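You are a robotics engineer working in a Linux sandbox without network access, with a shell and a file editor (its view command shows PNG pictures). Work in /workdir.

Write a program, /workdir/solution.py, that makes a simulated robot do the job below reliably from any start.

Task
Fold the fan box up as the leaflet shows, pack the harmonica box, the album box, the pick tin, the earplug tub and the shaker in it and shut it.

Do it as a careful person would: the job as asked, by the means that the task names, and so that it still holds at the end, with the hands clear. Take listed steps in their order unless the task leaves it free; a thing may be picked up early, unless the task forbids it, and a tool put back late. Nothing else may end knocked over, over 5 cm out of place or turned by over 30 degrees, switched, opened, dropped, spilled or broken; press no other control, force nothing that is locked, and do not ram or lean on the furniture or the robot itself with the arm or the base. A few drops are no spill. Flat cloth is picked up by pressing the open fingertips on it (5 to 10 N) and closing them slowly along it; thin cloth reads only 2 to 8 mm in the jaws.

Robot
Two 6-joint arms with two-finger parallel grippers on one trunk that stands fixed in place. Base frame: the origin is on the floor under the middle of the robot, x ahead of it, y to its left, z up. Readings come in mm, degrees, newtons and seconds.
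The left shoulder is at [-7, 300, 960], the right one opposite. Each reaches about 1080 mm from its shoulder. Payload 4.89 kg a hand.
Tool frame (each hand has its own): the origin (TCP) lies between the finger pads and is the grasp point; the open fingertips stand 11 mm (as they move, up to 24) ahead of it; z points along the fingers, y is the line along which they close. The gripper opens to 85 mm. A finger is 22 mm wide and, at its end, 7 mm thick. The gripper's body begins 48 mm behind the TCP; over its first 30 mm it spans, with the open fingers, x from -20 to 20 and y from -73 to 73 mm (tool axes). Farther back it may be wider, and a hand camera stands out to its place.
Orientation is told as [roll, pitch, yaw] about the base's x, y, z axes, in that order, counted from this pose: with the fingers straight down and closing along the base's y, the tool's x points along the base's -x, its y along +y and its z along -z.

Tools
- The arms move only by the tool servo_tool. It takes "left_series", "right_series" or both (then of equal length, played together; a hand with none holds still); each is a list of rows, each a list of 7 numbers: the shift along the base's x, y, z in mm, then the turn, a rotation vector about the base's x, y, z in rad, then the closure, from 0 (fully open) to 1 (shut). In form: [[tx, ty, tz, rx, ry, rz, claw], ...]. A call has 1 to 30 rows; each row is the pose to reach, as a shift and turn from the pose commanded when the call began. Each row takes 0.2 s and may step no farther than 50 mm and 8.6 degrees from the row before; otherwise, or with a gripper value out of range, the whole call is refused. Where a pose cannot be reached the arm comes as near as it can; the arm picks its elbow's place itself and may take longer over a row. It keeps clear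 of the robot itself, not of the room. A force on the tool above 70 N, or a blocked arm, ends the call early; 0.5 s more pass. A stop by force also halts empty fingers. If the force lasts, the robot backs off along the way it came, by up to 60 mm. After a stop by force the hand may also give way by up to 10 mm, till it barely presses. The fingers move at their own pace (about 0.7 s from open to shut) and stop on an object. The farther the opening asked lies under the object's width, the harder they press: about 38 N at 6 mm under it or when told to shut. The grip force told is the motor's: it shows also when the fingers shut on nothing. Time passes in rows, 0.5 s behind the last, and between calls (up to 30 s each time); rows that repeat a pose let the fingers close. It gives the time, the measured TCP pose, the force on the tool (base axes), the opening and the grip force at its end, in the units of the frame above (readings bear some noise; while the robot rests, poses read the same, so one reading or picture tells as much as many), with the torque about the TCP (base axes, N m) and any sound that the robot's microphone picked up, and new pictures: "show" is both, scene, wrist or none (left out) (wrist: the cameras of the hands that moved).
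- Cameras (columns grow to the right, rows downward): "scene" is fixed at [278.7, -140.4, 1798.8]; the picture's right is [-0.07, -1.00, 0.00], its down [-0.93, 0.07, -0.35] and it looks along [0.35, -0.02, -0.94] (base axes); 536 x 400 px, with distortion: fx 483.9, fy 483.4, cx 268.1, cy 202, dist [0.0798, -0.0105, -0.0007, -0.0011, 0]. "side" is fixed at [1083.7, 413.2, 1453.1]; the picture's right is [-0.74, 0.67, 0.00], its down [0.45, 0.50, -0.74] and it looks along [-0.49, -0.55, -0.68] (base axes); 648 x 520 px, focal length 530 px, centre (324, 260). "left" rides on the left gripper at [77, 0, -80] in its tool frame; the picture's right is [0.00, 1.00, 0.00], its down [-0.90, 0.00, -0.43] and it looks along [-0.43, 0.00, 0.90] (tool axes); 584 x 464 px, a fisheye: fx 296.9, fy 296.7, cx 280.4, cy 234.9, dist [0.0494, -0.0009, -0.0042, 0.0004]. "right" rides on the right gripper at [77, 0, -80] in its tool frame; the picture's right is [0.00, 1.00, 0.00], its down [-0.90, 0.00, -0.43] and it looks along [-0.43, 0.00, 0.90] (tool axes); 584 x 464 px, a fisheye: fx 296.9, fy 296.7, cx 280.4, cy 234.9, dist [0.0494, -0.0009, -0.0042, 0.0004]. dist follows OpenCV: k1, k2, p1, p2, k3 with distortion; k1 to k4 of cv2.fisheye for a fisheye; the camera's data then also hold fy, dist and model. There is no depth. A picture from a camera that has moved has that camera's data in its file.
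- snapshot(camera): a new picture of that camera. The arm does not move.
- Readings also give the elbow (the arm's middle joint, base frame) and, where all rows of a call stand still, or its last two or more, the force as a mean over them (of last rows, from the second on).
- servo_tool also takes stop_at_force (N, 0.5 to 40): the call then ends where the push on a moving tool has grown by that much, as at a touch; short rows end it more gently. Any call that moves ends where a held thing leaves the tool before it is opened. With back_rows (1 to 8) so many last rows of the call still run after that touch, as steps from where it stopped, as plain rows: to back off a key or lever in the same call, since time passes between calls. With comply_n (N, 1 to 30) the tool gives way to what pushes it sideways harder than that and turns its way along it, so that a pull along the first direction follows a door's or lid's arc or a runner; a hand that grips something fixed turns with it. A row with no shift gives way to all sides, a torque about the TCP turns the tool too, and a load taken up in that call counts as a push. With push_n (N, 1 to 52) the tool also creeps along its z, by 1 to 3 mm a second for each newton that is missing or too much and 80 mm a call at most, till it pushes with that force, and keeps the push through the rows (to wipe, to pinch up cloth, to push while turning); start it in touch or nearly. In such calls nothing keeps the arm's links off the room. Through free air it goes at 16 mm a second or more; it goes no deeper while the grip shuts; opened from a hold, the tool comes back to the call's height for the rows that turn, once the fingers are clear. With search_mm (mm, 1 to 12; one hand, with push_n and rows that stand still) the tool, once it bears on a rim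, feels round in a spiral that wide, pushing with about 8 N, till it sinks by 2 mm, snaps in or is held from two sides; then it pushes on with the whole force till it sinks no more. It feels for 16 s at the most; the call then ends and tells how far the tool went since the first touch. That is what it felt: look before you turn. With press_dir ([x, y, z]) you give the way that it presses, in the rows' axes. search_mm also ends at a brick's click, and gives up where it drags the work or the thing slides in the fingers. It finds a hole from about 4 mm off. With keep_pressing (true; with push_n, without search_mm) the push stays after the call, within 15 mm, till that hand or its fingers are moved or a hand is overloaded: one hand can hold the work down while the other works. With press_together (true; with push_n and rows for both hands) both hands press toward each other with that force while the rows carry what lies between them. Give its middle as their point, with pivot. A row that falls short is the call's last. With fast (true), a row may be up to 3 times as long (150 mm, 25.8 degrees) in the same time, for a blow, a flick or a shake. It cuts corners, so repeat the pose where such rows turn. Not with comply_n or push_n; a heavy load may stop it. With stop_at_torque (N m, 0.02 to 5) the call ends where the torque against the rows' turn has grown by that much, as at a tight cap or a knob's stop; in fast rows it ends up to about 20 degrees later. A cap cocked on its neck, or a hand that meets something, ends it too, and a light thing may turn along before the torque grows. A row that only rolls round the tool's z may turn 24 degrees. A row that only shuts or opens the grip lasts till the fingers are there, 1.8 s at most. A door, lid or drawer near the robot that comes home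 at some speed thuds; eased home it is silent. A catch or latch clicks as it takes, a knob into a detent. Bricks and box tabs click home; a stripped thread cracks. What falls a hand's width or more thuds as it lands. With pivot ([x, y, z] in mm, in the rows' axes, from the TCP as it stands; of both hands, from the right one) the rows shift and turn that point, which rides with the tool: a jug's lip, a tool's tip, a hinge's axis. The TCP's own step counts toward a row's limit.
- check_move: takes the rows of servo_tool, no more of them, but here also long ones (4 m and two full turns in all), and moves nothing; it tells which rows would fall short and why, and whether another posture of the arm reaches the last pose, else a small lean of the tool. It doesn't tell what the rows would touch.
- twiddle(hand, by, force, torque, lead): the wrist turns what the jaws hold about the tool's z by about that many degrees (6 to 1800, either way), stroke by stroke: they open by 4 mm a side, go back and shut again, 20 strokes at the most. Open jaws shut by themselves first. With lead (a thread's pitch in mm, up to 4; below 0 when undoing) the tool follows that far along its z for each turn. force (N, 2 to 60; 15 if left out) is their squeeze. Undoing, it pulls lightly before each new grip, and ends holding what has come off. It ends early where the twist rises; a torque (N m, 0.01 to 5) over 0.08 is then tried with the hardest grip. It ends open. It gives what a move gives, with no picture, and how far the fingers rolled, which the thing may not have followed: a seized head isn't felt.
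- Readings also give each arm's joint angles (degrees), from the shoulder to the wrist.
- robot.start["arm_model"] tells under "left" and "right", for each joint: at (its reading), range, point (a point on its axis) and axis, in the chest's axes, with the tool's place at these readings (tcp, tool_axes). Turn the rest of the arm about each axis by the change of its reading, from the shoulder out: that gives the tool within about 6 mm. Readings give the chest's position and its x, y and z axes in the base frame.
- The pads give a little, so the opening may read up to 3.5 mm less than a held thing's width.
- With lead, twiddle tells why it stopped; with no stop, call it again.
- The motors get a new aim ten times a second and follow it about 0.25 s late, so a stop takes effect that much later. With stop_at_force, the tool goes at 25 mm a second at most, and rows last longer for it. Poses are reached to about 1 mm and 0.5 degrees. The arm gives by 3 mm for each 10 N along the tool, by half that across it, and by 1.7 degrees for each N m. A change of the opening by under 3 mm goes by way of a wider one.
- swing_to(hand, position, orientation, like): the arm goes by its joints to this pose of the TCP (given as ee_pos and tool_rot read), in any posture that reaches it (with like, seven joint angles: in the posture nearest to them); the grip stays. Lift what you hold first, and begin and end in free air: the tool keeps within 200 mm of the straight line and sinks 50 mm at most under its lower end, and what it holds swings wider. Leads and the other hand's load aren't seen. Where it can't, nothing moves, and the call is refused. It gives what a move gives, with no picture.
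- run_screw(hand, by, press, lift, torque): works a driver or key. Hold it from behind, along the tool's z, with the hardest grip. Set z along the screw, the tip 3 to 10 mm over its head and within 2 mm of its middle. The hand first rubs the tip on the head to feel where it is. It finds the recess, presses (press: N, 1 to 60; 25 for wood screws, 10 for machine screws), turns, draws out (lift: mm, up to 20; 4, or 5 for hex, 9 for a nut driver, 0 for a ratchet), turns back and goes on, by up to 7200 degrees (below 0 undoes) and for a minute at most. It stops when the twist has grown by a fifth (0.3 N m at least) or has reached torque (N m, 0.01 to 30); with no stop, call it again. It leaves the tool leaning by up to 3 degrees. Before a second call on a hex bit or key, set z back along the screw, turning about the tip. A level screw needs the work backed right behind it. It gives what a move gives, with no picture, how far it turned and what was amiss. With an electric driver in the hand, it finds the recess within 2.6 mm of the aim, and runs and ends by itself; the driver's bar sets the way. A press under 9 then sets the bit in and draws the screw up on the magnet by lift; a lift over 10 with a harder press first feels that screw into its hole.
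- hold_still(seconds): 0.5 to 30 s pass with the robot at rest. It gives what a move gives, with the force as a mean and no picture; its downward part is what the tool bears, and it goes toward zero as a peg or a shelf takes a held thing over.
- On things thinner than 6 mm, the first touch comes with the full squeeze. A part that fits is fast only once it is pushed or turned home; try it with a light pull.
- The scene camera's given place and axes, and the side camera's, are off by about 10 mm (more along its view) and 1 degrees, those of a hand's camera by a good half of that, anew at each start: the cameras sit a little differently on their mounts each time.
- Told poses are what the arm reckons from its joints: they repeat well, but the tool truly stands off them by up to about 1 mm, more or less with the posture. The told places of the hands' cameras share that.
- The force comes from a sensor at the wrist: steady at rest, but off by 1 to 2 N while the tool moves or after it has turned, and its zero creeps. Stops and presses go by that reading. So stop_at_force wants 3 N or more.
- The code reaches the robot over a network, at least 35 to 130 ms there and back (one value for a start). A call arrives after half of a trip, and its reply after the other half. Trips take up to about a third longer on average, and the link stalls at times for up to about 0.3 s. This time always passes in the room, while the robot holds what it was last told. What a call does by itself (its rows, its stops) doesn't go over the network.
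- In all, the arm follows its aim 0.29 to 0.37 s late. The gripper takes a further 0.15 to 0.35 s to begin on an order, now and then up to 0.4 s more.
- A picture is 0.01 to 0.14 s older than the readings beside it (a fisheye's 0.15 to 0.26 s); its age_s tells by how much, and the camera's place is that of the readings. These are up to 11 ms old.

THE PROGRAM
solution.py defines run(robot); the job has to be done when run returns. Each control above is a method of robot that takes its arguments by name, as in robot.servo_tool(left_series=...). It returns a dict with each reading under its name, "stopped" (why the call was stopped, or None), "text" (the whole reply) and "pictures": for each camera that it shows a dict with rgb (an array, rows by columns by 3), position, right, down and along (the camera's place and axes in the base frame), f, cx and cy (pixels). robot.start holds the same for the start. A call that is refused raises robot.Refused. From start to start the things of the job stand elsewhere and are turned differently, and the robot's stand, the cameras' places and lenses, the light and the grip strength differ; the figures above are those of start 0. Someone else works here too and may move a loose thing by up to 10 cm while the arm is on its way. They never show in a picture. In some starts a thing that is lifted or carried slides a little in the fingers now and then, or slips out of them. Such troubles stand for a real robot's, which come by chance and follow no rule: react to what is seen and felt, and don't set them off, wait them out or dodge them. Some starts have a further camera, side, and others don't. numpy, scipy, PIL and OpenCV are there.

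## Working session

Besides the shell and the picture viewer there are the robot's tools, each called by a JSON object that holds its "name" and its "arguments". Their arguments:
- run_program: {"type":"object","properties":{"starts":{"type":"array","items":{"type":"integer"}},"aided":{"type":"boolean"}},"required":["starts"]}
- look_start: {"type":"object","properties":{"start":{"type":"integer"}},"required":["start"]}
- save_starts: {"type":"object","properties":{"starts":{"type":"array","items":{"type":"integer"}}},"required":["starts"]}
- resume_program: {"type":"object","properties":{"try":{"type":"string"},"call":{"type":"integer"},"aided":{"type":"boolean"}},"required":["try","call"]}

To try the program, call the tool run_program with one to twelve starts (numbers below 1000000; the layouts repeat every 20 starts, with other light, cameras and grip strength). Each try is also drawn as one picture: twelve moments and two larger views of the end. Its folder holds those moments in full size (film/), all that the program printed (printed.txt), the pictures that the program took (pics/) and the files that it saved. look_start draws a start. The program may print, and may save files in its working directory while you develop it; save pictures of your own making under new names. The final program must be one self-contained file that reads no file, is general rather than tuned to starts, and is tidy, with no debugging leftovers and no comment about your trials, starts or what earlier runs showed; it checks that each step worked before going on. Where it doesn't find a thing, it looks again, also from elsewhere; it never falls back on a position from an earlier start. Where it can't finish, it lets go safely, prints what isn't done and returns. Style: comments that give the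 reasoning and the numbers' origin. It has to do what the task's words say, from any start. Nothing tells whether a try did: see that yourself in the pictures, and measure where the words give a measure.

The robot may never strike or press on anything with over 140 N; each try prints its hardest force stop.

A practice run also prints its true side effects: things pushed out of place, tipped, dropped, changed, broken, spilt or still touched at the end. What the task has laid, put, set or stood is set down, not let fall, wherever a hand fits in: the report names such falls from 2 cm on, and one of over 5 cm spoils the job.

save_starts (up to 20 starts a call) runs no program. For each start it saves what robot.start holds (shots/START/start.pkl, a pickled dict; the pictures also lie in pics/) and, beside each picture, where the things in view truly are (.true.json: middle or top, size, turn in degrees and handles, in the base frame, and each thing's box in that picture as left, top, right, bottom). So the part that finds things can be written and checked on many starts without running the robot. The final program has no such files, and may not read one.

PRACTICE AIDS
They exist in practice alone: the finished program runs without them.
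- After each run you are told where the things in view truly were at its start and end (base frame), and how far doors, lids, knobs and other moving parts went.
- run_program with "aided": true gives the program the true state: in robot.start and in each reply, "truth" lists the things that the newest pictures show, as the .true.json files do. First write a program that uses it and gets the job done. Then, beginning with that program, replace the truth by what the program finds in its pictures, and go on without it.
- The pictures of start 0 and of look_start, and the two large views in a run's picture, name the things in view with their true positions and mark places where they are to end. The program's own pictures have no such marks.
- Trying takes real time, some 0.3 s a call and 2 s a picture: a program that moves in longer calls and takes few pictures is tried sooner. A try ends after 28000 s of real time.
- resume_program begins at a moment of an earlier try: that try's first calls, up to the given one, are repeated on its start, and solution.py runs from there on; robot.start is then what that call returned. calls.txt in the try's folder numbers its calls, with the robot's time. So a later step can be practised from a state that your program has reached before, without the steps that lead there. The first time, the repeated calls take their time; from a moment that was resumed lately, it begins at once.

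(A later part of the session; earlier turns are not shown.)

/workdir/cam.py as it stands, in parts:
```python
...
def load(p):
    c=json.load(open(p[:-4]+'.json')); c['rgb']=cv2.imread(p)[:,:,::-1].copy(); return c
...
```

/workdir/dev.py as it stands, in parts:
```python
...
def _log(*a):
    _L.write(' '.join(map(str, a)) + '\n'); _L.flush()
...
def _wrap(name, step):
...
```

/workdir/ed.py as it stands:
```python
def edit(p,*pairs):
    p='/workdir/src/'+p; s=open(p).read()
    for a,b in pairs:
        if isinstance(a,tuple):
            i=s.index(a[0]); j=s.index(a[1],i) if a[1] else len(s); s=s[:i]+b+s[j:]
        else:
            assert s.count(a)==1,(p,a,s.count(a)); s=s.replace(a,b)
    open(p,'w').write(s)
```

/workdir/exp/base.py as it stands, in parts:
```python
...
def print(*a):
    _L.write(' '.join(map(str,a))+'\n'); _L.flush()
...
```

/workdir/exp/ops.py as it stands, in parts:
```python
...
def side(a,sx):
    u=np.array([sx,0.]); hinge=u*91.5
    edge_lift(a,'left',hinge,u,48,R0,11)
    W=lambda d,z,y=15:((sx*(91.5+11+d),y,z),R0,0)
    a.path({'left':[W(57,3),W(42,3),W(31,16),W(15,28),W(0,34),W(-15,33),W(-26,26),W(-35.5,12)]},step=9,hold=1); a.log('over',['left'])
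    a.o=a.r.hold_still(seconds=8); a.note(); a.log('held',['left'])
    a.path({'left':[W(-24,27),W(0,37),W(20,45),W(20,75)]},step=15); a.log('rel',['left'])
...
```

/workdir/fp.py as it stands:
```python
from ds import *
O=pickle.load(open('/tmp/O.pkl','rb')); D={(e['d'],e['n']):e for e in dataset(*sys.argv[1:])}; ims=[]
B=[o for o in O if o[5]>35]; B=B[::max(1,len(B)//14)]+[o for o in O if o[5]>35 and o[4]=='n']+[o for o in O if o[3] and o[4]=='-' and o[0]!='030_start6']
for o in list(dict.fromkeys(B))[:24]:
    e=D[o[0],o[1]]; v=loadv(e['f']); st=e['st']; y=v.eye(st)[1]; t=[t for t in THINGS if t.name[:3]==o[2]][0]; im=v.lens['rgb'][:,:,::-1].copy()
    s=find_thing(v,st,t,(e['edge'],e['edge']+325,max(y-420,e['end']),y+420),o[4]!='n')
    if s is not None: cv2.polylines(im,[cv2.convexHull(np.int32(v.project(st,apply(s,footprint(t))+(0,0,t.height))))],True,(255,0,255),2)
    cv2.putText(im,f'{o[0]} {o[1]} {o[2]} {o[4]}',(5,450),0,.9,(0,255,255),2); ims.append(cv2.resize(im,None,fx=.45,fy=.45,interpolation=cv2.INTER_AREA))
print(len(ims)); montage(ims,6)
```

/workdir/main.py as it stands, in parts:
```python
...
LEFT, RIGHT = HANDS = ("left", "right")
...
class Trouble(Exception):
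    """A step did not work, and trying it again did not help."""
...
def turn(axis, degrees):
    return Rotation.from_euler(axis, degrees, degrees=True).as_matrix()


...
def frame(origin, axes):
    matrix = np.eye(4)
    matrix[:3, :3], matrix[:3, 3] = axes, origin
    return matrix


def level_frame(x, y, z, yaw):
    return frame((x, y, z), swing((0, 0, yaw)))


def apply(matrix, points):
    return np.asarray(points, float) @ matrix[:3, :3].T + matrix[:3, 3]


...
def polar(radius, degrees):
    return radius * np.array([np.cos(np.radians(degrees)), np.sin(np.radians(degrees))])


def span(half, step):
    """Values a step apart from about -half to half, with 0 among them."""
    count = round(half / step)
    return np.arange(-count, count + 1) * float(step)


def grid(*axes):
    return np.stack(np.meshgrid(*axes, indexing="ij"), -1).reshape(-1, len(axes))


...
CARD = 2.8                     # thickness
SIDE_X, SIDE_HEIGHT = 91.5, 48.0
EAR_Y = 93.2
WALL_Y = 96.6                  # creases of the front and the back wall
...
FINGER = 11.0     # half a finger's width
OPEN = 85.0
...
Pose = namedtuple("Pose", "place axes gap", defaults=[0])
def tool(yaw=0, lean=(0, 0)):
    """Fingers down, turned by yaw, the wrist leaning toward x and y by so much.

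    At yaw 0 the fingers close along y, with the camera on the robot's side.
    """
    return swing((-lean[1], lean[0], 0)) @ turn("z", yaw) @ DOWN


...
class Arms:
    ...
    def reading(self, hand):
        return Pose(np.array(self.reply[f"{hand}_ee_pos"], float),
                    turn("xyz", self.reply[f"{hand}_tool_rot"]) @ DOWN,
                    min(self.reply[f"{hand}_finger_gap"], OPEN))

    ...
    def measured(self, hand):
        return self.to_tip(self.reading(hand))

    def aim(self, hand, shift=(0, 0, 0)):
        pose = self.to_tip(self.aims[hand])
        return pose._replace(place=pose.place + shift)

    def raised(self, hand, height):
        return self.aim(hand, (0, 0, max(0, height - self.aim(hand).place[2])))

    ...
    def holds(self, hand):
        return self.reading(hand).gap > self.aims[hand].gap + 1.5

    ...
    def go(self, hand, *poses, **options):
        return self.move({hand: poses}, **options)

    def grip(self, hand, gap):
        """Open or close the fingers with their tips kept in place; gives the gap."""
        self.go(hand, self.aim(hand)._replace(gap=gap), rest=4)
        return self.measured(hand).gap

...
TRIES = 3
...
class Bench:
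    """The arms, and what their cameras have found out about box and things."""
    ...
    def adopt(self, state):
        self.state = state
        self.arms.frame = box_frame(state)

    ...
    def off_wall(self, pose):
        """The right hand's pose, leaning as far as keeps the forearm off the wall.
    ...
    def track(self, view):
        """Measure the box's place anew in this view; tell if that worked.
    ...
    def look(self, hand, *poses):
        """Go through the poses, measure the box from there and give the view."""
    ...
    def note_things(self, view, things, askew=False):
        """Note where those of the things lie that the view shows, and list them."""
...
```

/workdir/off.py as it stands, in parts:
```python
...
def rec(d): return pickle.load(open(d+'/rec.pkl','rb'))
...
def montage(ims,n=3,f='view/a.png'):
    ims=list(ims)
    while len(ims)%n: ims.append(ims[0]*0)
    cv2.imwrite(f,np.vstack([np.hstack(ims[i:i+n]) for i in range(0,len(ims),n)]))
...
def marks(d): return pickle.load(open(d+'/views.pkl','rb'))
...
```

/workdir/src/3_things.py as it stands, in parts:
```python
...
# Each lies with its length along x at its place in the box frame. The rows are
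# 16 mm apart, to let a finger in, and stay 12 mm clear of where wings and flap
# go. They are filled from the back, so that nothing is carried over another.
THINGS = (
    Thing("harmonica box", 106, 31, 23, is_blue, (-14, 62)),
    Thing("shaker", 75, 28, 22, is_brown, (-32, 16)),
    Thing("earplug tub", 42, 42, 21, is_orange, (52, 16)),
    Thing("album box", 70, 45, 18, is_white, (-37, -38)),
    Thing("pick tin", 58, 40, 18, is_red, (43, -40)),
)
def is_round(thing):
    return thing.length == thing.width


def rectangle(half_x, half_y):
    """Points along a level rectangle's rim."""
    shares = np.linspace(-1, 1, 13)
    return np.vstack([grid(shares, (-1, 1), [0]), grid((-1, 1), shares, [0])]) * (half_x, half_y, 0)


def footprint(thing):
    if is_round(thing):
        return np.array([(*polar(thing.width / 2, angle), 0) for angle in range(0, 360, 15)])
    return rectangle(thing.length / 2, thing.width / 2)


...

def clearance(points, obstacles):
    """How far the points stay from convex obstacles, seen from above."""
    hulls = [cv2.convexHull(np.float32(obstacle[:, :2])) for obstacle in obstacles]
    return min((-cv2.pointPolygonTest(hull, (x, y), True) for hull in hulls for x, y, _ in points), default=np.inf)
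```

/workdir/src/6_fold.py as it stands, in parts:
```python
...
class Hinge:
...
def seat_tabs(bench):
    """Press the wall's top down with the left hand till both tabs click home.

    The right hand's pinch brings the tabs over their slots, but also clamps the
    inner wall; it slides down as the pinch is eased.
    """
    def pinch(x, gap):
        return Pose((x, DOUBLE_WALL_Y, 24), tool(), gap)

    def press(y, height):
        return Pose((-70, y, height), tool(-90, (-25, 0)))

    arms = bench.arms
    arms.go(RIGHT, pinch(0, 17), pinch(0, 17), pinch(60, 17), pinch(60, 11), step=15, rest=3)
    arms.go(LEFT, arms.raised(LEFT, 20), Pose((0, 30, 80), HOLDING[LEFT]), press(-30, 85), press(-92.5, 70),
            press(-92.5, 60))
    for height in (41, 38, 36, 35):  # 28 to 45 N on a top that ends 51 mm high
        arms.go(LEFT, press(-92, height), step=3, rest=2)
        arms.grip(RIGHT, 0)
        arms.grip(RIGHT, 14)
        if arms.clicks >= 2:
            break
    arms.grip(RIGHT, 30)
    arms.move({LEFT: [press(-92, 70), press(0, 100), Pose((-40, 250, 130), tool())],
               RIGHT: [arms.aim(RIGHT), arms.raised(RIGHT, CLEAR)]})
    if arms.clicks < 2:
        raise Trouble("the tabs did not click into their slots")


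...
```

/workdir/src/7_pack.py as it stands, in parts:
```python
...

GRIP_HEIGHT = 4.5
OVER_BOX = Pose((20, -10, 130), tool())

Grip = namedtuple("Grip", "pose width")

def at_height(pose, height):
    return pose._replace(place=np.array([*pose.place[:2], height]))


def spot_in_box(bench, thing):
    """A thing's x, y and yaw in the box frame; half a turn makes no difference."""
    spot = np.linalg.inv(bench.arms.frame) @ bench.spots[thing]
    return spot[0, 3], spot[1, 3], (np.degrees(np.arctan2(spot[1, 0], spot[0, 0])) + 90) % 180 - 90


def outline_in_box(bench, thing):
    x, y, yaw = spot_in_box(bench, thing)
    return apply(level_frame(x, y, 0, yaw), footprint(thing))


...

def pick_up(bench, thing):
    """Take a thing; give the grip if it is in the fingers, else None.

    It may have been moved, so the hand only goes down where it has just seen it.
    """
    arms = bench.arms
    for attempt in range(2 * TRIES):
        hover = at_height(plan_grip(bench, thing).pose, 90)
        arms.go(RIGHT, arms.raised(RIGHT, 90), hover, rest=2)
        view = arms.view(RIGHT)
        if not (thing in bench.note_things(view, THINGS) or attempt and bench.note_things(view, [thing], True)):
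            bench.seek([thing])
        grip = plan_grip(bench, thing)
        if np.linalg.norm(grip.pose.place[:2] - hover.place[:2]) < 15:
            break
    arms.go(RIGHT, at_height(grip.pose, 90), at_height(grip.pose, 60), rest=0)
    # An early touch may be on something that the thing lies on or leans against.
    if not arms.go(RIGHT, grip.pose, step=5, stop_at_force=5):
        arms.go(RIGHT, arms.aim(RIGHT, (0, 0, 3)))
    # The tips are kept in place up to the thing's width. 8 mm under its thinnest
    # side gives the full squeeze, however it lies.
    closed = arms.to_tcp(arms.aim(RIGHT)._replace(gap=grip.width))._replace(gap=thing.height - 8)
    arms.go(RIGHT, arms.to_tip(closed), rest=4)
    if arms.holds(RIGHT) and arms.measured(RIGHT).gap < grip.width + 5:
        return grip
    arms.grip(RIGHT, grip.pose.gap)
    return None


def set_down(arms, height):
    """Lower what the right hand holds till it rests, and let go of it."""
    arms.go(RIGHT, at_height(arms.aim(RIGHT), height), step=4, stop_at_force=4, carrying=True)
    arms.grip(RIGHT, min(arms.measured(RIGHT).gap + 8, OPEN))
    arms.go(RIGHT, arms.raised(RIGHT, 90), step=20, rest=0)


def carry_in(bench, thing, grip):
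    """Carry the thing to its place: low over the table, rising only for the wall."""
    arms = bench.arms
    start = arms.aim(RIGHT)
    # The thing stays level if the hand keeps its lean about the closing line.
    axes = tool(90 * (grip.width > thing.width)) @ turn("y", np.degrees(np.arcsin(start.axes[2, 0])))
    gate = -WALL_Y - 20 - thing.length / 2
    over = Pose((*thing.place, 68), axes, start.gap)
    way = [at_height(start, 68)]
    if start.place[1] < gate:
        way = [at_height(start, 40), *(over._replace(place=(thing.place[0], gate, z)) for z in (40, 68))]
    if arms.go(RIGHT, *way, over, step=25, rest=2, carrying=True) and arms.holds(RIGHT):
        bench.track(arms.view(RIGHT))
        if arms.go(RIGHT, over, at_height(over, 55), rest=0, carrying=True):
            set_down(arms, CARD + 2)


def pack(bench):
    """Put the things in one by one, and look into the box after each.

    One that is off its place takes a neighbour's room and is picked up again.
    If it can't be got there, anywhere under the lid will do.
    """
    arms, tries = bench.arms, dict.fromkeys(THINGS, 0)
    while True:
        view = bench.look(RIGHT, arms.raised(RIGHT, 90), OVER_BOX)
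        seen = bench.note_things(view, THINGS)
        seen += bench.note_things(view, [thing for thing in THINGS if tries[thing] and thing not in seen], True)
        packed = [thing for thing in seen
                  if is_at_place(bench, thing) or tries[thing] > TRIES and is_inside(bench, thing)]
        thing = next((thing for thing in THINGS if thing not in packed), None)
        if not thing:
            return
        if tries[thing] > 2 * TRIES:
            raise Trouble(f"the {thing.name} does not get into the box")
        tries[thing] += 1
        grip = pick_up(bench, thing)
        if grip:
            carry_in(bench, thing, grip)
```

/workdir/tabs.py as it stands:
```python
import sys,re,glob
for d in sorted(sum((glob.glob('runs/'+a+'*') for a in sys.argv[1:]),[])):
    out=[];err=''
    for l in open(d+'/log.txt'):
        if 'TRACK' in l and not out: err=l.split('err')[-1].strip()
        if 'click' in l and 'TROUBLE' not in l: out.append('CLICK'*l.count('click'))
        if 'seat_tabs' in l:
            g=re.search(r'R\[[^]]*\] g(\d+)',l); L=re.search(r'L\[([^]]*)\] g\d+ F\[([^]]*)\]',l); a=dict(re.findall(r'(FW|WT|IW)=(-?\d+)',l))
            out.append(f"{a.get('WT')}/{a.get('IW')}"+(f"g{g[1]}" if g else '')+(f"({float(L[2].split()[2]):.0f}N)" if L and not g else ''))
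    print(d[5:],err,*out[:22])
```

```bash
cd /workdir && python3 - <<'E'
from ed import edit
edit('6_fold.py',
('''    inner wall; it slides down as the pinch is eased.
''','''    inner wall. So it is eased in steps of 3 mm, the least that the fingers make
    directly: the wall has to slide down before it can spring inward.
'''),
(('''    for height in (41, 38, 36, 35):''','''    arms.grip(RIGHT, 30)'''),
'''    for attempt in range(TRIES + 1):
        arms.grip(RIGHT, 0)
        arms.go(LEFT, press(-92, 38 - attempt), step=3, rest=2)  # 30 to 45 N on a top 51 mm high
        for gap in np.arange(4 + 0.8 * attempt, 14, 3.2):
            arms.grip(RIGHT, gap)
        # Tabs that came down beside their slots are wedged as long as it presses.
        arms.go(LEFT, press(-92, 56), step=5)
        if arms.clicks >= 2:
            break
'''))
E
cat > exp/tabs1.py <<'E'
import inspect
def roll_front_wall(bench):
    bench.arms.aims = {h: bench.arms.reading(h) for h in HANDS}
    a = bench.arms; go = a.go; skip = [2]
    def g(*x, **k):
        if skip[0]: skip[0] -= 1; return True
        return go(*x, **k)
    go(LEFT, a.raised(LEFT, 56)); a.go = g
    g.__code__ = g.__code__.replace(co_name='go')
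    seat_tabs(bench)
STEPS = [_wrap('x', roll_front_wall)]
E
./mkres 030_start10 roll_front_wall exp/tabs1.py
```

```text
step starts at call 95
```

{"name": "resume_program", "arguments": {"try": "030_start10", "call": 120, "aided": true}}

```text
start 10: the program ran to its end; ended at 312 s after 16 calls; force stops 0; side effects: none; picture: runs/032_start10/film.png
truly, at the start (base frame, mm): fan box middle [634.0, 1.0, 741.0], turned 1.0 degrees; harmonica box middle [597.0, -315.0, 751.0], turned -119.0 degrees; fan box inside top [634.0, 3.0, 743.0], turned 1.0 degrees; album box middle [694.0, -497.0, 749.0], turned -117.0 degrees; pick tin middle [502.0, -379.0, 749.0], turned 108.0 degrees; earplug tub middle [581.0, -446.0, 750.0], turned 134.0 degrees; shaker middle [755.0, -304.0, 751.0], turned 110.0 degrees; fan box left side middle [518.0, 0.0, 741.0], turned to 0.0 degrees (shut 90.0, open 0.0); fan box left front ear middle [520.0, -122.0, 741.0], turned to -0.0 degrees (shut 90.0, open 0.0); fan box front wall middle [636.0, -119.0, 741.0], turned to -0.0 degrees (shut 90.0, open 0.0); fan box left back ear middle [517.0, 120.0, 741.0], turned to 0.0 degrees (shut 90.0, open 0.0); fan box wall top middle [636.0, -147.0, 741.0], turned to -0.0 degrees (shut 90.0, open 0.0); fan box back wall middle [633.0, 122.0, 741.0], turned to -0.0 degrees (shut 90.0, open 0.0); fan box inner wall middle [636.0, -174.0, 741.0], turned to 0.0 degrees (shut 90.0, open 0.0); fan box right side middle [750.0, 3.0, 741.0], turned to 0.0 degrees (shut 90.0, open 0.0); fan box right front ear middle [751.0, -119.0, 741.0], turned to -0.0 degrees (shut 90.0, open 0.0)
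truly, at the end (base frame, mm): fan box middle [577.0, 2.0, 742.0], turned 2.0 degrees; harmonica box middle [597.0, -315.0, 751.0], turned -119.0 degrees; fan box inside top [576.0, 4.0, 743.0], turned 2.0 degrees; album box middle [694.0, -497.0, 749.0], turned -117.0 degrees; pick tin middle [502.0, -379.0, 749.0], turned 108.0 degrees; earplug tub middle [581.0, -446.0, 750.0], turned 134.0 degrees; shaker middle [755.0, -304.0, 751.0], turned 110.0 degrees; fan box right front ear middle [642.0, -89.0, 766.0], turned to 89.6 degrees (shut 90.0, open 0.0); fan box wall top middle [579.0, -91.0, 790.0], turned to 90.2 degrees (shut 90.0, open 0.0); fan box inner wall middle [579.0, -87.0, 766.0], turned to 88.9 degrees (shut 90.0, open 0.0); fan box front wall middle [579.0, -94.0, 766.0], turned to 89.4 degrees (shut 90.0, open 0.0); fan box right side middle [668.0, 5.0, 766.0], turned to 89.4 degrees (shut 90.0, open 0.0); fan box left front ear middle [517.0, -93.0, 766.0], turned to 89.6 degrees (shut 90.0, open 0.0); fan box lid middle [570.0, 239.0, 741.0], turned to 0.1 degrees (shut 90.0, open 0.0); fan box left lid wing middle [464.0, 239.0, 742.0], turned to 0.0 degrees (shut 90.0, open 0.0); fan box lid flap middle [567.0, 349.0, 742.0], turned to 0.0 degrees (shut 90.0, open 0.0)
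truly, parts that move: fan box left side turns from 90 (shut) to 0 (open) degrees: 0 at the start, 0 to 157.8 on the way, 89.4 at the end; fan box left front ear turns from 90 (shut) to 0 (open) degrees: -0 at the start, -69 to 163.2 on the way, 89.6 at the end; fan box front wall turns from 90 (shut) to 0 (open) degrees: -0 at the start, -0.1 to 90.8 on the way, 89.4 at the end; fan box left back ear turns from 90 (shut) to 0 (open) degrees: 0 at the start, -68.9 to 162.7 on the way, 92.4 at the end; fan box wall top turns from 90 (shut) to 0 (open) degrees: -0 at the start, -0 to 91.5 on the way, 90.2 at the end; fan box back wall turns from 90 (shut) to 0 (open) degrees: -0 at the start, -0.1 to 0.4 on the way, 0.4 at the end; fan box inner wall turns from 90 (shut) to 0 (open) degrees: 0 at the start, 0 to 124.2 on the way, 88.9 at the end; fan box right side turns from 90 (shut) to 0 (open) degrees: 0 at the start, 0 to 153.5 on the way, 89.4 at the end
The fan box is folded, packed and shut.
```

```bash
cd /workdir && python3 tabs.py 032
```

```text
032_start10  72/100g13 73/100(51N) 73/100g13 73/100g13 72/100g13 73/100g14 72/101(15N) 69/111g10 CLICKCLICK 83/98(51N) 88/93g10 90/90g10 92/89g12 90/89(13N) 90/89g30 90/89g30
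```

```bash
cd /workdir && python3 - <<'E'
from ed import edit
edit('6_fold.py',
('''        arms.go(LEFT, press(-92, 38 - attempt), step=3, rest=2)  # 30 to 45 N on a top 51 mm high''',
 '''        arms.go(LEFT, press(-92, 31), step=3, rest=2)  # some 43 N on a top 51 mm high'''),
('arms.go(LEFT, press(-92, 56), step=5)','arms.go(LEFT, press(-92, 60), step=8)'))
edit('3_things.py',
('(-14, 62)','(-17, 64)'),('(-32, 16)','(-32, 18)'),('(52, 16)','(52, 20)'),('(-37, -38)','(-37, -35)'),('(43, -40)','(43, -37)'),
('''16 mm apart, to let a finger in, and stay 12 mm clear of where wings and flap
# go. They are filled from the back, so that nothing is carried over another.''',
'''16 mm apart, to let a finger in, 12 mm from where the wings go, and 30 mm from
# the front wall, for the knuckles. They are filled from the back, so that nothing
# is carried over another.'''),
(('def clearance(points',None),'''def clearance(points, spot, thing):
    """How far the points stay from a thing that lies at this spot, seen from above."""
    local = np.abs(apply(np.linalg.inv(spot), points)[:, :2])
    if is_round(thing):
        return np.hypot(*local.T).min() - thing.width / 2
    return (local - (thing.length / 2, thing.width / 2)).max(1).min()


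'''))
edit('7_pack.py',
('"pose width"','"pose width room"'),
(('def outline_in_box','def pick_up'),'''def room_among_things(bench, thing, points):
    """How far these points of the box frame stay from all other things."""
    points = apply(bench.arms.frame, points)
    return min(clearance(points, spot, other) for other, spot in bench.spots.items() if other != thing)


def room_for_thing(bench, thing, x, y, yaw):
    """How far a thing lying there stays from the others, and from where wings and flap go."""
    points = apply(level_frame(x, y, 0, yaw), np.vstack([footprint(thing), footprint(thing) / 2]))
    return min(room_among_things(bench, thing, points), np.min((80, 82) - np.abs(points[:, :2] - (0, 8))))


def room_for_hand(bench, thing, pose):
    """How far the fingertips stay from other things, and the knuckles from the walls.

    The tips are 10 mm thick; at the walls' height the fingers stand out by 27.
    """
    hand, half = frame(pose.place, pose.axes), pose.gap / 2
    tips = np.vstack([rectangle(FINGER, 5) + (0, sign * (half + 5), 0) for sign in (-1, 1)])
    x, y, _ = apply(hand, rectangle(16, half + 27) - (0, 0, 44)).T
    if abs(pose.place[0]) < SIDE_X and pose.place[1] > -WALL_Y:
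        # The back is still open between the ears, which end 37 mm from the middle.
        walls = np.min([SIDE_X - 2 - abs(x), y + WALL_Y - 8, np.maximum(37 - abs(x), EAR_Y - 2 - y)])
    else:
        walls = np.min(np.maximum(abs(x) - SIDE_X, -y - WALL_Y)) - 2
    return min(walls, room_among_things(bench, thing, apply(hand, tips)))


def plan_grip(bench, thing):
    """The grip that best keeps the fingers off other things and the box's walls.

    Where there is room it goes upright across the middle, with 10 mm of play a
    side. The camera is turned toward the robot or the box, where the air is free.
    """
    x, y, yaw = spot_in_box(bench, thing)
    ground = CARD if abs(x) < SIDE_X and abs(y) < WALL_Y else 0
    leans = span(10 if y > -WALL_Y - 70 else 0, 10)
    ways = [(yaw, thing.width, thing.length), (yaw + 90, thing.length, thing.width)]
    if is_round(thing):
        ways = [(angle, thing.width, 0) for angle in range(0, 180, 15)]
    options = []
    for angle, width, length in ways:
        angle = (angle + 115) % 180 - 115
        plays = [play for play in (10, 6, 4) if width + 2 * play <= OPEN]
        for along, play, *lean in grid(span(0.2 * length, 6), plays, leans, leans):
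            pose = bench.off_wall(Pose((*(x, y) + polar(along, angle), ground), tool(angle, lean), width + 2 * play))
            dip = np.abs(pose.axes[2, :2]) @ (FINGER, pose.gap / 2 + 7)  # of a leaning hand's lowest corner
            room = room_for_hand(bench, thing, pose)
            merit = min(room, 3) + 0.25 * play - 0.08 * abs(along) - 0.005 * abs(angle) - 0.08 * width - 0.6 * dip
            options.append((merit, Grip(at_height(pose, ground + max(GRIP_HEIGHT, dip + 1.5)), width, room)))
    return max(options, key=lambda option: option[0])[1]


def plan_place(bench, thing, hand):
    """The thing's own place or, if another has fallen there, the nearest free one."""
    def merit(place):
        room = min(room_for_thing(bench, thing, *place, 0) - 8,
                   room_for_hand(bench, thing, hand._replace(place=(*place, 0))))
        # 4 mm too few only nudge a neighbour aside.
        return min(room, -4) - 0.05 * np.linalg.norm(place - thing.place)

    return max(thing.place + grid(span(110, 5), span(130, 5)), key=merit)


'''),
(('def carry_in',None),'''def carry_in(bench, thing, grip):
    """Carry the thing in, low over the table, and give the place it was meant for."""
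    arms = bench.arms
    start = arms.aim(RIGHT)
    # The thing stays level if the hand keeps its lean about the closing line.
    axes = tool(90 * (grip.width > thing.width)) @ turn("y", np.degrees(np.arcsin(start.axes[2, 0])))
    place = plan_place(bench, thing, Pose(None, axes, grip.width + RELEASE))
    gate = -WALL_Y - 20 - thing.length / 2
    over = Pose((*place, 68), axes, start.gap)
    way = [at_height(start, 68)]
    if start.place[1] < gate:
        way = [at_height(start, 40), *(over._replace(place=(place[0], gate, z)) for z in (40, 68))]
    if arms.go(RIGHT, *way, over, step=25, rest=2, carrying=True) and arms.holds(RIGHT):
        bench.track(arms.view(RIGHT))
        if arms.go(RIGHT, over, at_height(over, 55), rest=0, carrying=True):
            set_down(arms, CARD + 2)
    return place


def is_packed(bench, thing, place, tries):
    """A thing off its place takes a neighbour's room, and is picked up again.

    If the fingers can't get at it, anywhere under the lid will do.
    """
    x, y, yaw = spot_in_box(bench, thing)
    if abs(x - place[0]) < 9 and abs(y - place[1]) < 6 and (is_round(thing) or abs(yaw) < 10):
        return True
    return room_for_thing(bench, thing, x, y, yaw) > -4 and (tries > TRIES or plan_grip(bench, thing).room < 0)


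def pack(bench):
    """Put the things in one by one, and look into the box after each."""
    arms, tries, places = bench.arms, dict.fromkeys(THINGS, 0), {thing: thing.place for thing in THINGS}
    while True:
        view = bench.look(RIGHT, arms.raised(RIGHT, 90), OVER_BOX)
        seen = bench.note_things(view, THINGS)
        seen += bench.note_things(view, [thing for thing in THINGS if tries[thing] and thing not in seen], True)
        waiting = [thing for thing in THINGS
                   if thing not in seen or not is_packed(bench, thing, places[thing], tries[thing])]
        if not waiting:
            return
        # One that has fallen goes first, as it may hide another.
        thing = max(waiting, key=lambda thing: thing in seen and tries[thing] > 0)
        if tries[thing] > 2 * TRIES:
            raise Trouble(f"the {thing.name} does not get into the box")
        tries[thing] += 1
        grip = pick_up(bench, thing)
        if grip:
            places[thing] = carry_in(bench, thing, grip)


'''),
('GRIP_HEIGHT = 4.5\n','GRIP_HEIGHT = 4.5\nRELEASE = 8.0  # the gap reads up to 3.5 mm too small, so this frees a thing by 2 mm a side\n'),
('arms.measured(RIGHT).gap + 8','arms.measured(RIGHT).gap + RELEASE'))
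E
./build dev.py; cat > t11.py <<'E'
from off import *
class R: start=pickle.load(open('shots/6/start.pkl','rb'))
b=Bench(R); b.end=-584; b.adopt(dict(x=530,y=-30,z=740,yaw=0)); rng=np.random.default_rng(int(sys.argv[1])); ims=[]
put=lambda x,y,a: level_frame(530+x,-30+y,740,a)
stat=[]
for k in range(24):
    b.spots={t:put(-50+50*i,-400+80*(i%2),90) for i,t in enumerate(THINGS)}; j=k%5 if k else -1
    im=np.full((260,240,3),255,np.uint8); px=lambda P:np.int32(np.c_[120+P[:,0],130-P[:,1]])
    cv2.rectangle(im,(30,130-91),(210,130+88),(0,0,0)); txt=''
    for i,t in enumerate(THINGS):
        if i==j:
            while 1:
                x,y,a=t.place[0]+rng.normal(0,25),rng.uniform(-75,t.place[1]+10),rng.normal(0,25); P=apply(level_frame(x,y,0,a),footprint(t))
                if abs(P[:,:2]).max()<88 and room_among_things(b,t,P)>0: break
            b.spots[t]=put(x,y,a); cv2.polylines(im,[cv2.convexHull(px(P))],True,(0,0,255),2)
            t0=time.time(); g=plan_grip(b,t); t1=time.time()-t0
            if is_packed(b,t,t.place,1): txt='left'; continue
            txt=f'room {g.room:.0f} lean {np.degrees(np.arcsin(-g.pose.axes[:2,2])).round()}'
            for s in (-1,1): cv2.fillConvexPoly(im,cv2.convexHull(px(apply(frame(g.pose.place,g.pose.axes),rectangle(11,4)+(0,s*(g.pose.gap/2+4),0)))),(255,0,0))
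        t0=time.time(); p=plan_place(b,t,Pose(None,tool(),t.width+8)); t2=time.time()-t0; b.spots[t]=put(*p,0)
        r=room_for_hand(b,t,Pose((*p,0),tool(),t.width+8))
        cv2.polylines(im,[cv2.convexHull(px(footprint(t)+(*p,0)))],True,(0,140,0),1); cv2.putText(im,f'{r:.0f}/{room_for_thing(b,t,*p,0):.0f}',tuple(px(np.array([p-(18,4)]))[0]),0,.4,(0,100,0))
    cv2.putText(im,txt,(3,14),0,.5,(0,0,0)); ims.append(im)
print(t1,t2); montage(ims,6)
E
python3 t11.py 1
```

```text
0.08659505844116211 2.21415638923645
```

View /workdir/view/a.png

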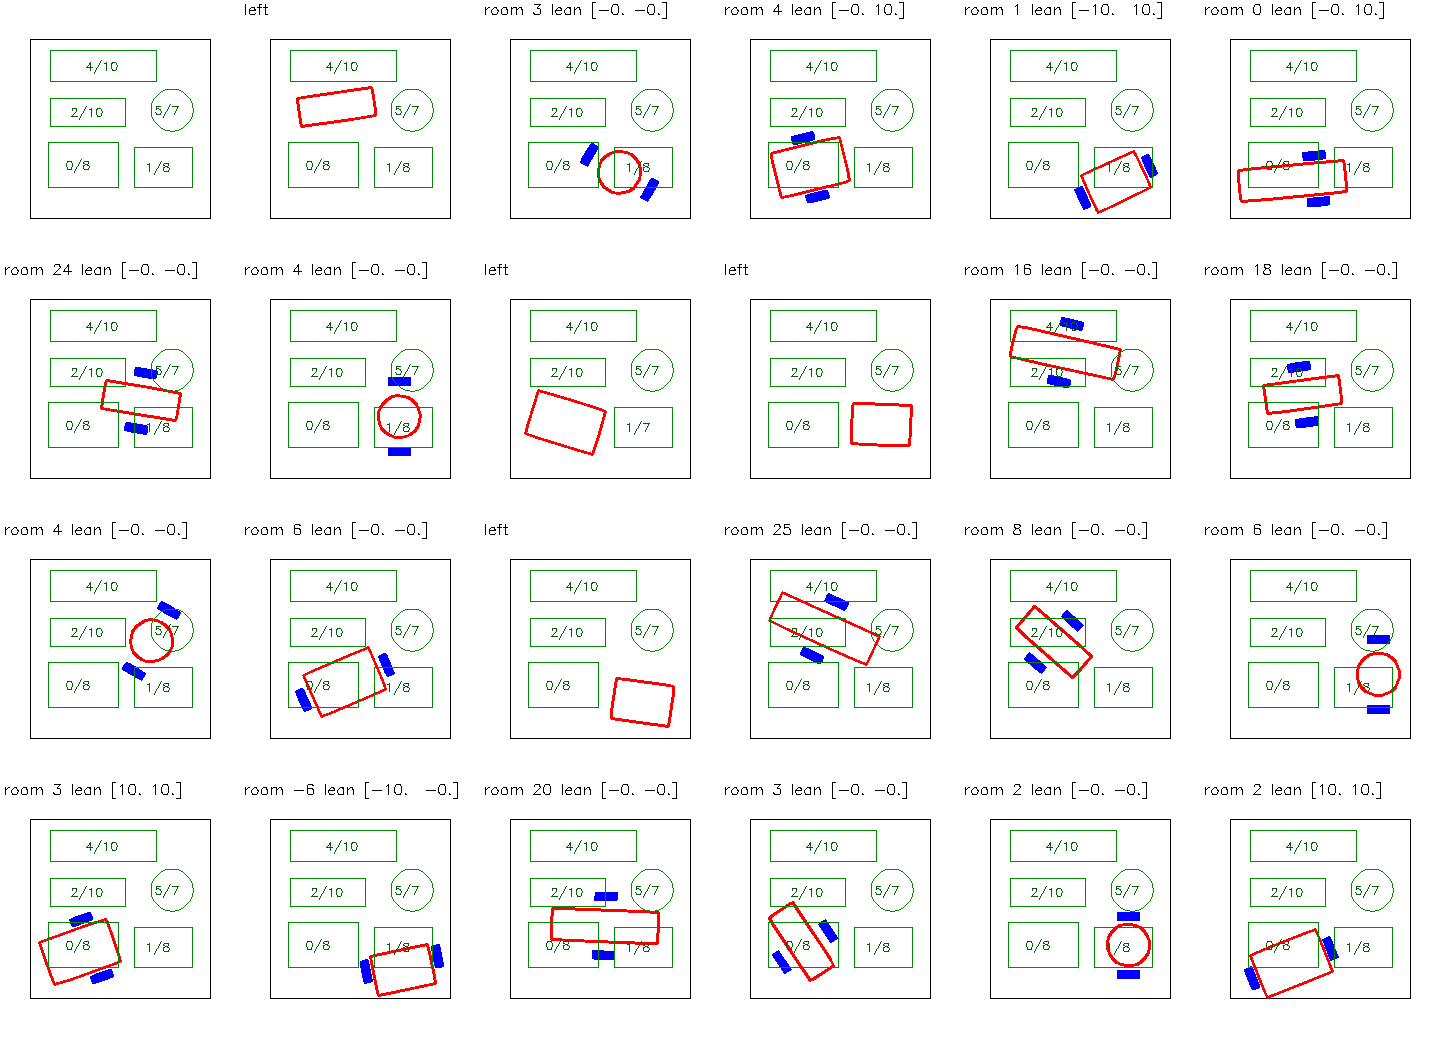

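```bash
cd /workdir && python3 - <<'E'
from ed import edit
edit('7_pack.py',
('"pose width room"','"pose width along room"'),
('''            options.append((merit, Grip(at_height(pose, ground + max(GRIP_HEIGHT, dip + 1.5)), width, room)))''',
 '''            pose = at_height(pose, ground + max(GRIP_HEIGHT, dip + 1.5))
            options.append((merit, Grip(pose, width, along, room)))'''),
(('def plan_place','def pick_up'),'''def plan_place(bench, thing, hand):
    """The thing's own place or, if another has fallen there, the nearest free one.

    The hand's pose is told from the thing's middle.
    """
    def lack(place):
        """Fingers that lack up to 4 mm of room only nudge a neighbour aside."""
        return max(0, 4 - room_for_thing(bench, thing, *place, 0),
                   -4 - room_for_hand(bench, thing, hand._replace(place=hand.place + (*place, 0))))

    if not lack(thing.place):
        return thing.place
    return min(grid(span(60, 5), span(70, 5)), key=lambda place: lack(place) + np.hypot(*place - thing.place) / 20)


'''),
(('''    # The thing stays level if''','''    way = [at_height(start, 68)]'''),
'''    yaw = 90 * (grip.width > thing.width)
    # The thing stays level if the hand keeps its lean about the closing line.
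    axes = tool(yaw) @ turn("y", np.degrees(np.arcsin(start.axes[2, 0])))
    offset = np.append(polar(grip.along, yaw), 0)
    place = plan_place(bench, thing, Pose(offset, axes, grip.width + RELEASE))
    gate = -WALL_Y - 20 - thing.length / 2
    over = Pose(offset + (*place, 68), axes, start.gap)
'''),
('place=(place[0], gate, z)','place=(over.place[0], gate, z)'))
E
./build dev.py; cat > jumps.py <<'E'
from off import *
for d in sorted(sum((glob.glob('runs/'+a+'*') for a in sys.argv[1:]),[])):
    last={}; out=[]; M=marks(d)[1]
    for r in rec(d):
        for t in r.get('truth') or []:
            if t['name'] in [x.name for x in THINGS]+['fan box']:
                c=np.array(t['centre']); p=last.get(t['name']); last[t['name']]=c
                if p is not None and np.linalg.norm(c-p)>12 and (t['name']=='fan box' or c[1]<last['fan box'][1]-100): out.append(f"{r['n']}:{t['name'][:3]}{(c-p)[:2].astype(int)}")
    print(d[5:],*out)
E
python3 jumps.py 027 028 029 030
```

```text
027_start1 36:fan[-1 25] 37:fan[-34   0] 119:fan[ -3 -66]
027_start17 38:fan[ 1 30] 39:fan[-94  -2]
027_start2 38:fan[ 1 51] 39:fan[-37   0] 118:fan[ -1 -20] 256:fan[ 13 -10] 258:fan[  3 -18] 260:fan[ 18 -15]
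027_start3 36:fan[ 0 33] 37:fan[-55   0] 116:fan[ -5 -81]
028_start12 36:fan[ 0 89] 37:fan[-83   1] 121:fan[ -3 -69]
028_start13 37:fan[-73  -2] 208:ear[101 343]
028_start17 42:fan[ 0 31] 43:fan[-96   0] 125:fan[ -4 -85]
028_start2 36:fan[ 0 51] 37:fan[-35   0] 117:fan[ -1 -21]
029_start11 41:fan[-48   0] 132:fan[ -2 -46]
029_start12 40:fan[ 0 90] 41:fan[-81  -1] 130:fan[ -1 -70]
029_start7 40:fan[ 0 52] 41:fan[-60   0] 132:fan[ -2 -59] 238:ear[-43  33]
029_start9 40:fan[-1 43] 41:fan[-68   0] 130:fan[  0 -31]
030_start0 43:fan[-77   0]
030_start10 41:fan[-63   0] 131:fan[ 1 -4] 132:fan[0 4]
030_start14 40:fan[-1 31] 41:fan[-95   1] 136:fan[ -3 -78]
030_start15 40:fan[-1 20] 41:fan[-45   0]
030_start4 40:fan[-1 40] 41:fan[-28   0] 133:fan[ -1 -76]
030_start5 41:fan[-54   1]
030_start6 40:fan[ 0 23] 41:fan[-46   0] 133:fan[ -1 -50] 238:ear[ 25 -16] 239:ear[ 23 -15]
030_start8 40:fan[ 0 27] 41:fan[-44   1]
```

```bash
cd /workdir && f() { sed 's/box\[.*//; s/the force on the tool changed by as much.*/touch/; s/; the commanded.*//' | grep -v TRACK | cut -c1-120; }; ./ll 029 7 235 246 X | f; echo; ./ll 030 6 231 243 X | f; python3 - <<'E'
from off import *
for d,a,b in (('029_start7',235,242),('030_start6',234,244)):
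    print([(r['n'],r.get('time_s'),[t['centre'][:2] for t in r.get('truth') or [] if t['name']=='earplug tub']) for r in rec('runs/'+d) if a<=r['n']<=b])
E
```

```text
235 pick_up:1191 R[101.5 -336.5 90. ] g62 F[0.5 -0.5 -0. ] | 
 THINGS 236 pick_up:1193 har- sha- ear[0.5 0.7] alb[0. 0.7] pic[1.5 0.2]
237 pick_up:1198 R[102. -337. 60.1] g62 F[-0. 0.4 0.2] | 
238 pick_up:1200 R[101.9 -336.6 4.8] g62 F[-0.2 -0.3 -0.8] | 
239 pick_up:1205 R[101.8 -336.7 2.7] g13 F[0.6 -0.1 -0.9] | 
240 pick_up:1208 R[101.9 -336.8 2.2] g62 F[1.5 -0.4 -0.1] | 
241 pack:1244 R[19.8 -10.1 129.8] g0 F[1.2 -0.2 -0.6] | 
 THINGS 242 pack:1245 har[0.5 1. ] sha[1. 1.] ear[1. 1.] alb- pic-
243 pick_up:1191 R[59.1 -303.1 90.2] g62 F[1.2 -0.2 -0.5] | 
 THINGS 244 pick_up:1193 har- sha- ear[0. -0.3] alb[0. 0.7] pic[2. 1.2]
245 pick_up:1198 R[58.4 -305.1 60.2] g62 F[1.2 -0.7 -0.6] | 
246 pick_up:1200 R[58.4 -304.9 4.8] g62 F[0.2 -0.5 0.7] | 

 ! 231 ["stopped in row 14 (right hand): touch
231 set_down:1217 R[-32.3 16.2 7. ] g28 F[-0.1 -0.2 -0.1] | 
232 set_down:1218 R[-32.3 16. 6.6] g36 F[-0.1 -0.1 -0.1] | 
233 set_down:1219 R[-32.4 15.8 90. ] g36 F[0. -0.3 -0.5] | 
234 pack:1247 R[19.9 -10.4 129.8] g0 F[0.1 -0.1 -0.3] | 
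 THINGS 235 pack:1248 har[-0.7 2. ] sha[-0.2 2.5] ear- alb[-1.7 4. ] pic[-3.2 4.5]
236 pick_up:1194 R[42.9 -347.6 89.9] g63 F[-0.2 -1. -0.6] | 
 THINGS 237 pick_up:1196 har- sha- ear[-1.2 1.5] alb[0.3 0.5] pic[-4.2 1.5]
238 pick_up:1201 R[43.7 -348.5 59.9] g63 F[-0.1 -0. -1.1] | 
239 pick_up:1203 R[43.7 -348.6 5.1] g63 F[0.1 -0.1 0. ] | 
240 pick_up:1208 R[43.9 -348.4 2.5] g13 F[-0.2 -0.3 0. ] | 
241 pick_up:1211 R[43.5 -348.5 2. ] g62 F[-0.2 -0.2 0.9] | 
242 pack:1247 R[20. -9.9 129.6] g0 F[-0.1 0.5 -0.1] | 
 THINGS 243 pack:1248 har[-0.7 1.4] sha[0.3 2.4] ear- alb[-1.7 3.9] pic[-7.2 12.4]
 THINGS 243 pack:1249 ASKEW ear-
[(235, 534.8, [[682.0, -368.0]]), (236, None, [[682.0, -368.0]]), (237, 536.6, [[682.0, -368.0]]), (238, 540.0, [[639.0, -335.0]]), (239, 541.8, [[639.0, -335.0]]), (240, 543.5, [[639.0, -335.0]]), (241, 547.3, [[639.0, -335.0]]), (242, None, [[639.0, -335.0]])]
[(234, 523.4, [[568.0, -378.0]]), (235, None, [[568.0, -378.0]]), (236, 527.7, [[568.0, -378.0]]), (237, None, [[568.0, -378.0]]), (238, 529.8, [[593.0, -394.0]]), (239, 533.1, [[616.0, -409.0]]), (240, 534.9, [[616.0, -409.0]]), (241, 536.6, [[616.0, -409.0]]), (242, 540.3, [[616.0, -409.0]]), (243, None, [[616.0, -409.0]]), (244, 545.1, [[616.0, -409.0]])]
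```

```bash
cd /workdir && cat > exp/inject.py <<'E'

_carry = carry_in; _DONE = set()
def carry_in(bench, thing, grip):
    if thing.name in _DONE: return _carry(bench, thing, grip)
    _DONE.add(thing.name); arms = bench.arms; start = arms.aim(RIGHT); x = thing.place[0]; gate = -WALL_Y - 20 - thing.length / 2
    y = np.random.default_rng().uniform(-110, thing.place[1] - 15); _log('   INJECT', _S.n, thing.name, round(y))
    arms.go(RIGHT, at_height(start, 40), *(Pose((x, a, z), tool(), start.gap) for a, z in ((gate, 40), (gate, 68), (y, 68))), step=25, rest=0)
    arms.go(RIGHT, Pose((x, y + 1, 68), tool(), grip.width + 15), Pose((x, y + 20, 68), tool(), grip.width + 15), step=5)
    return thing.place
E
./build dev.py exp/inject.py
```

```text
(no output)
```

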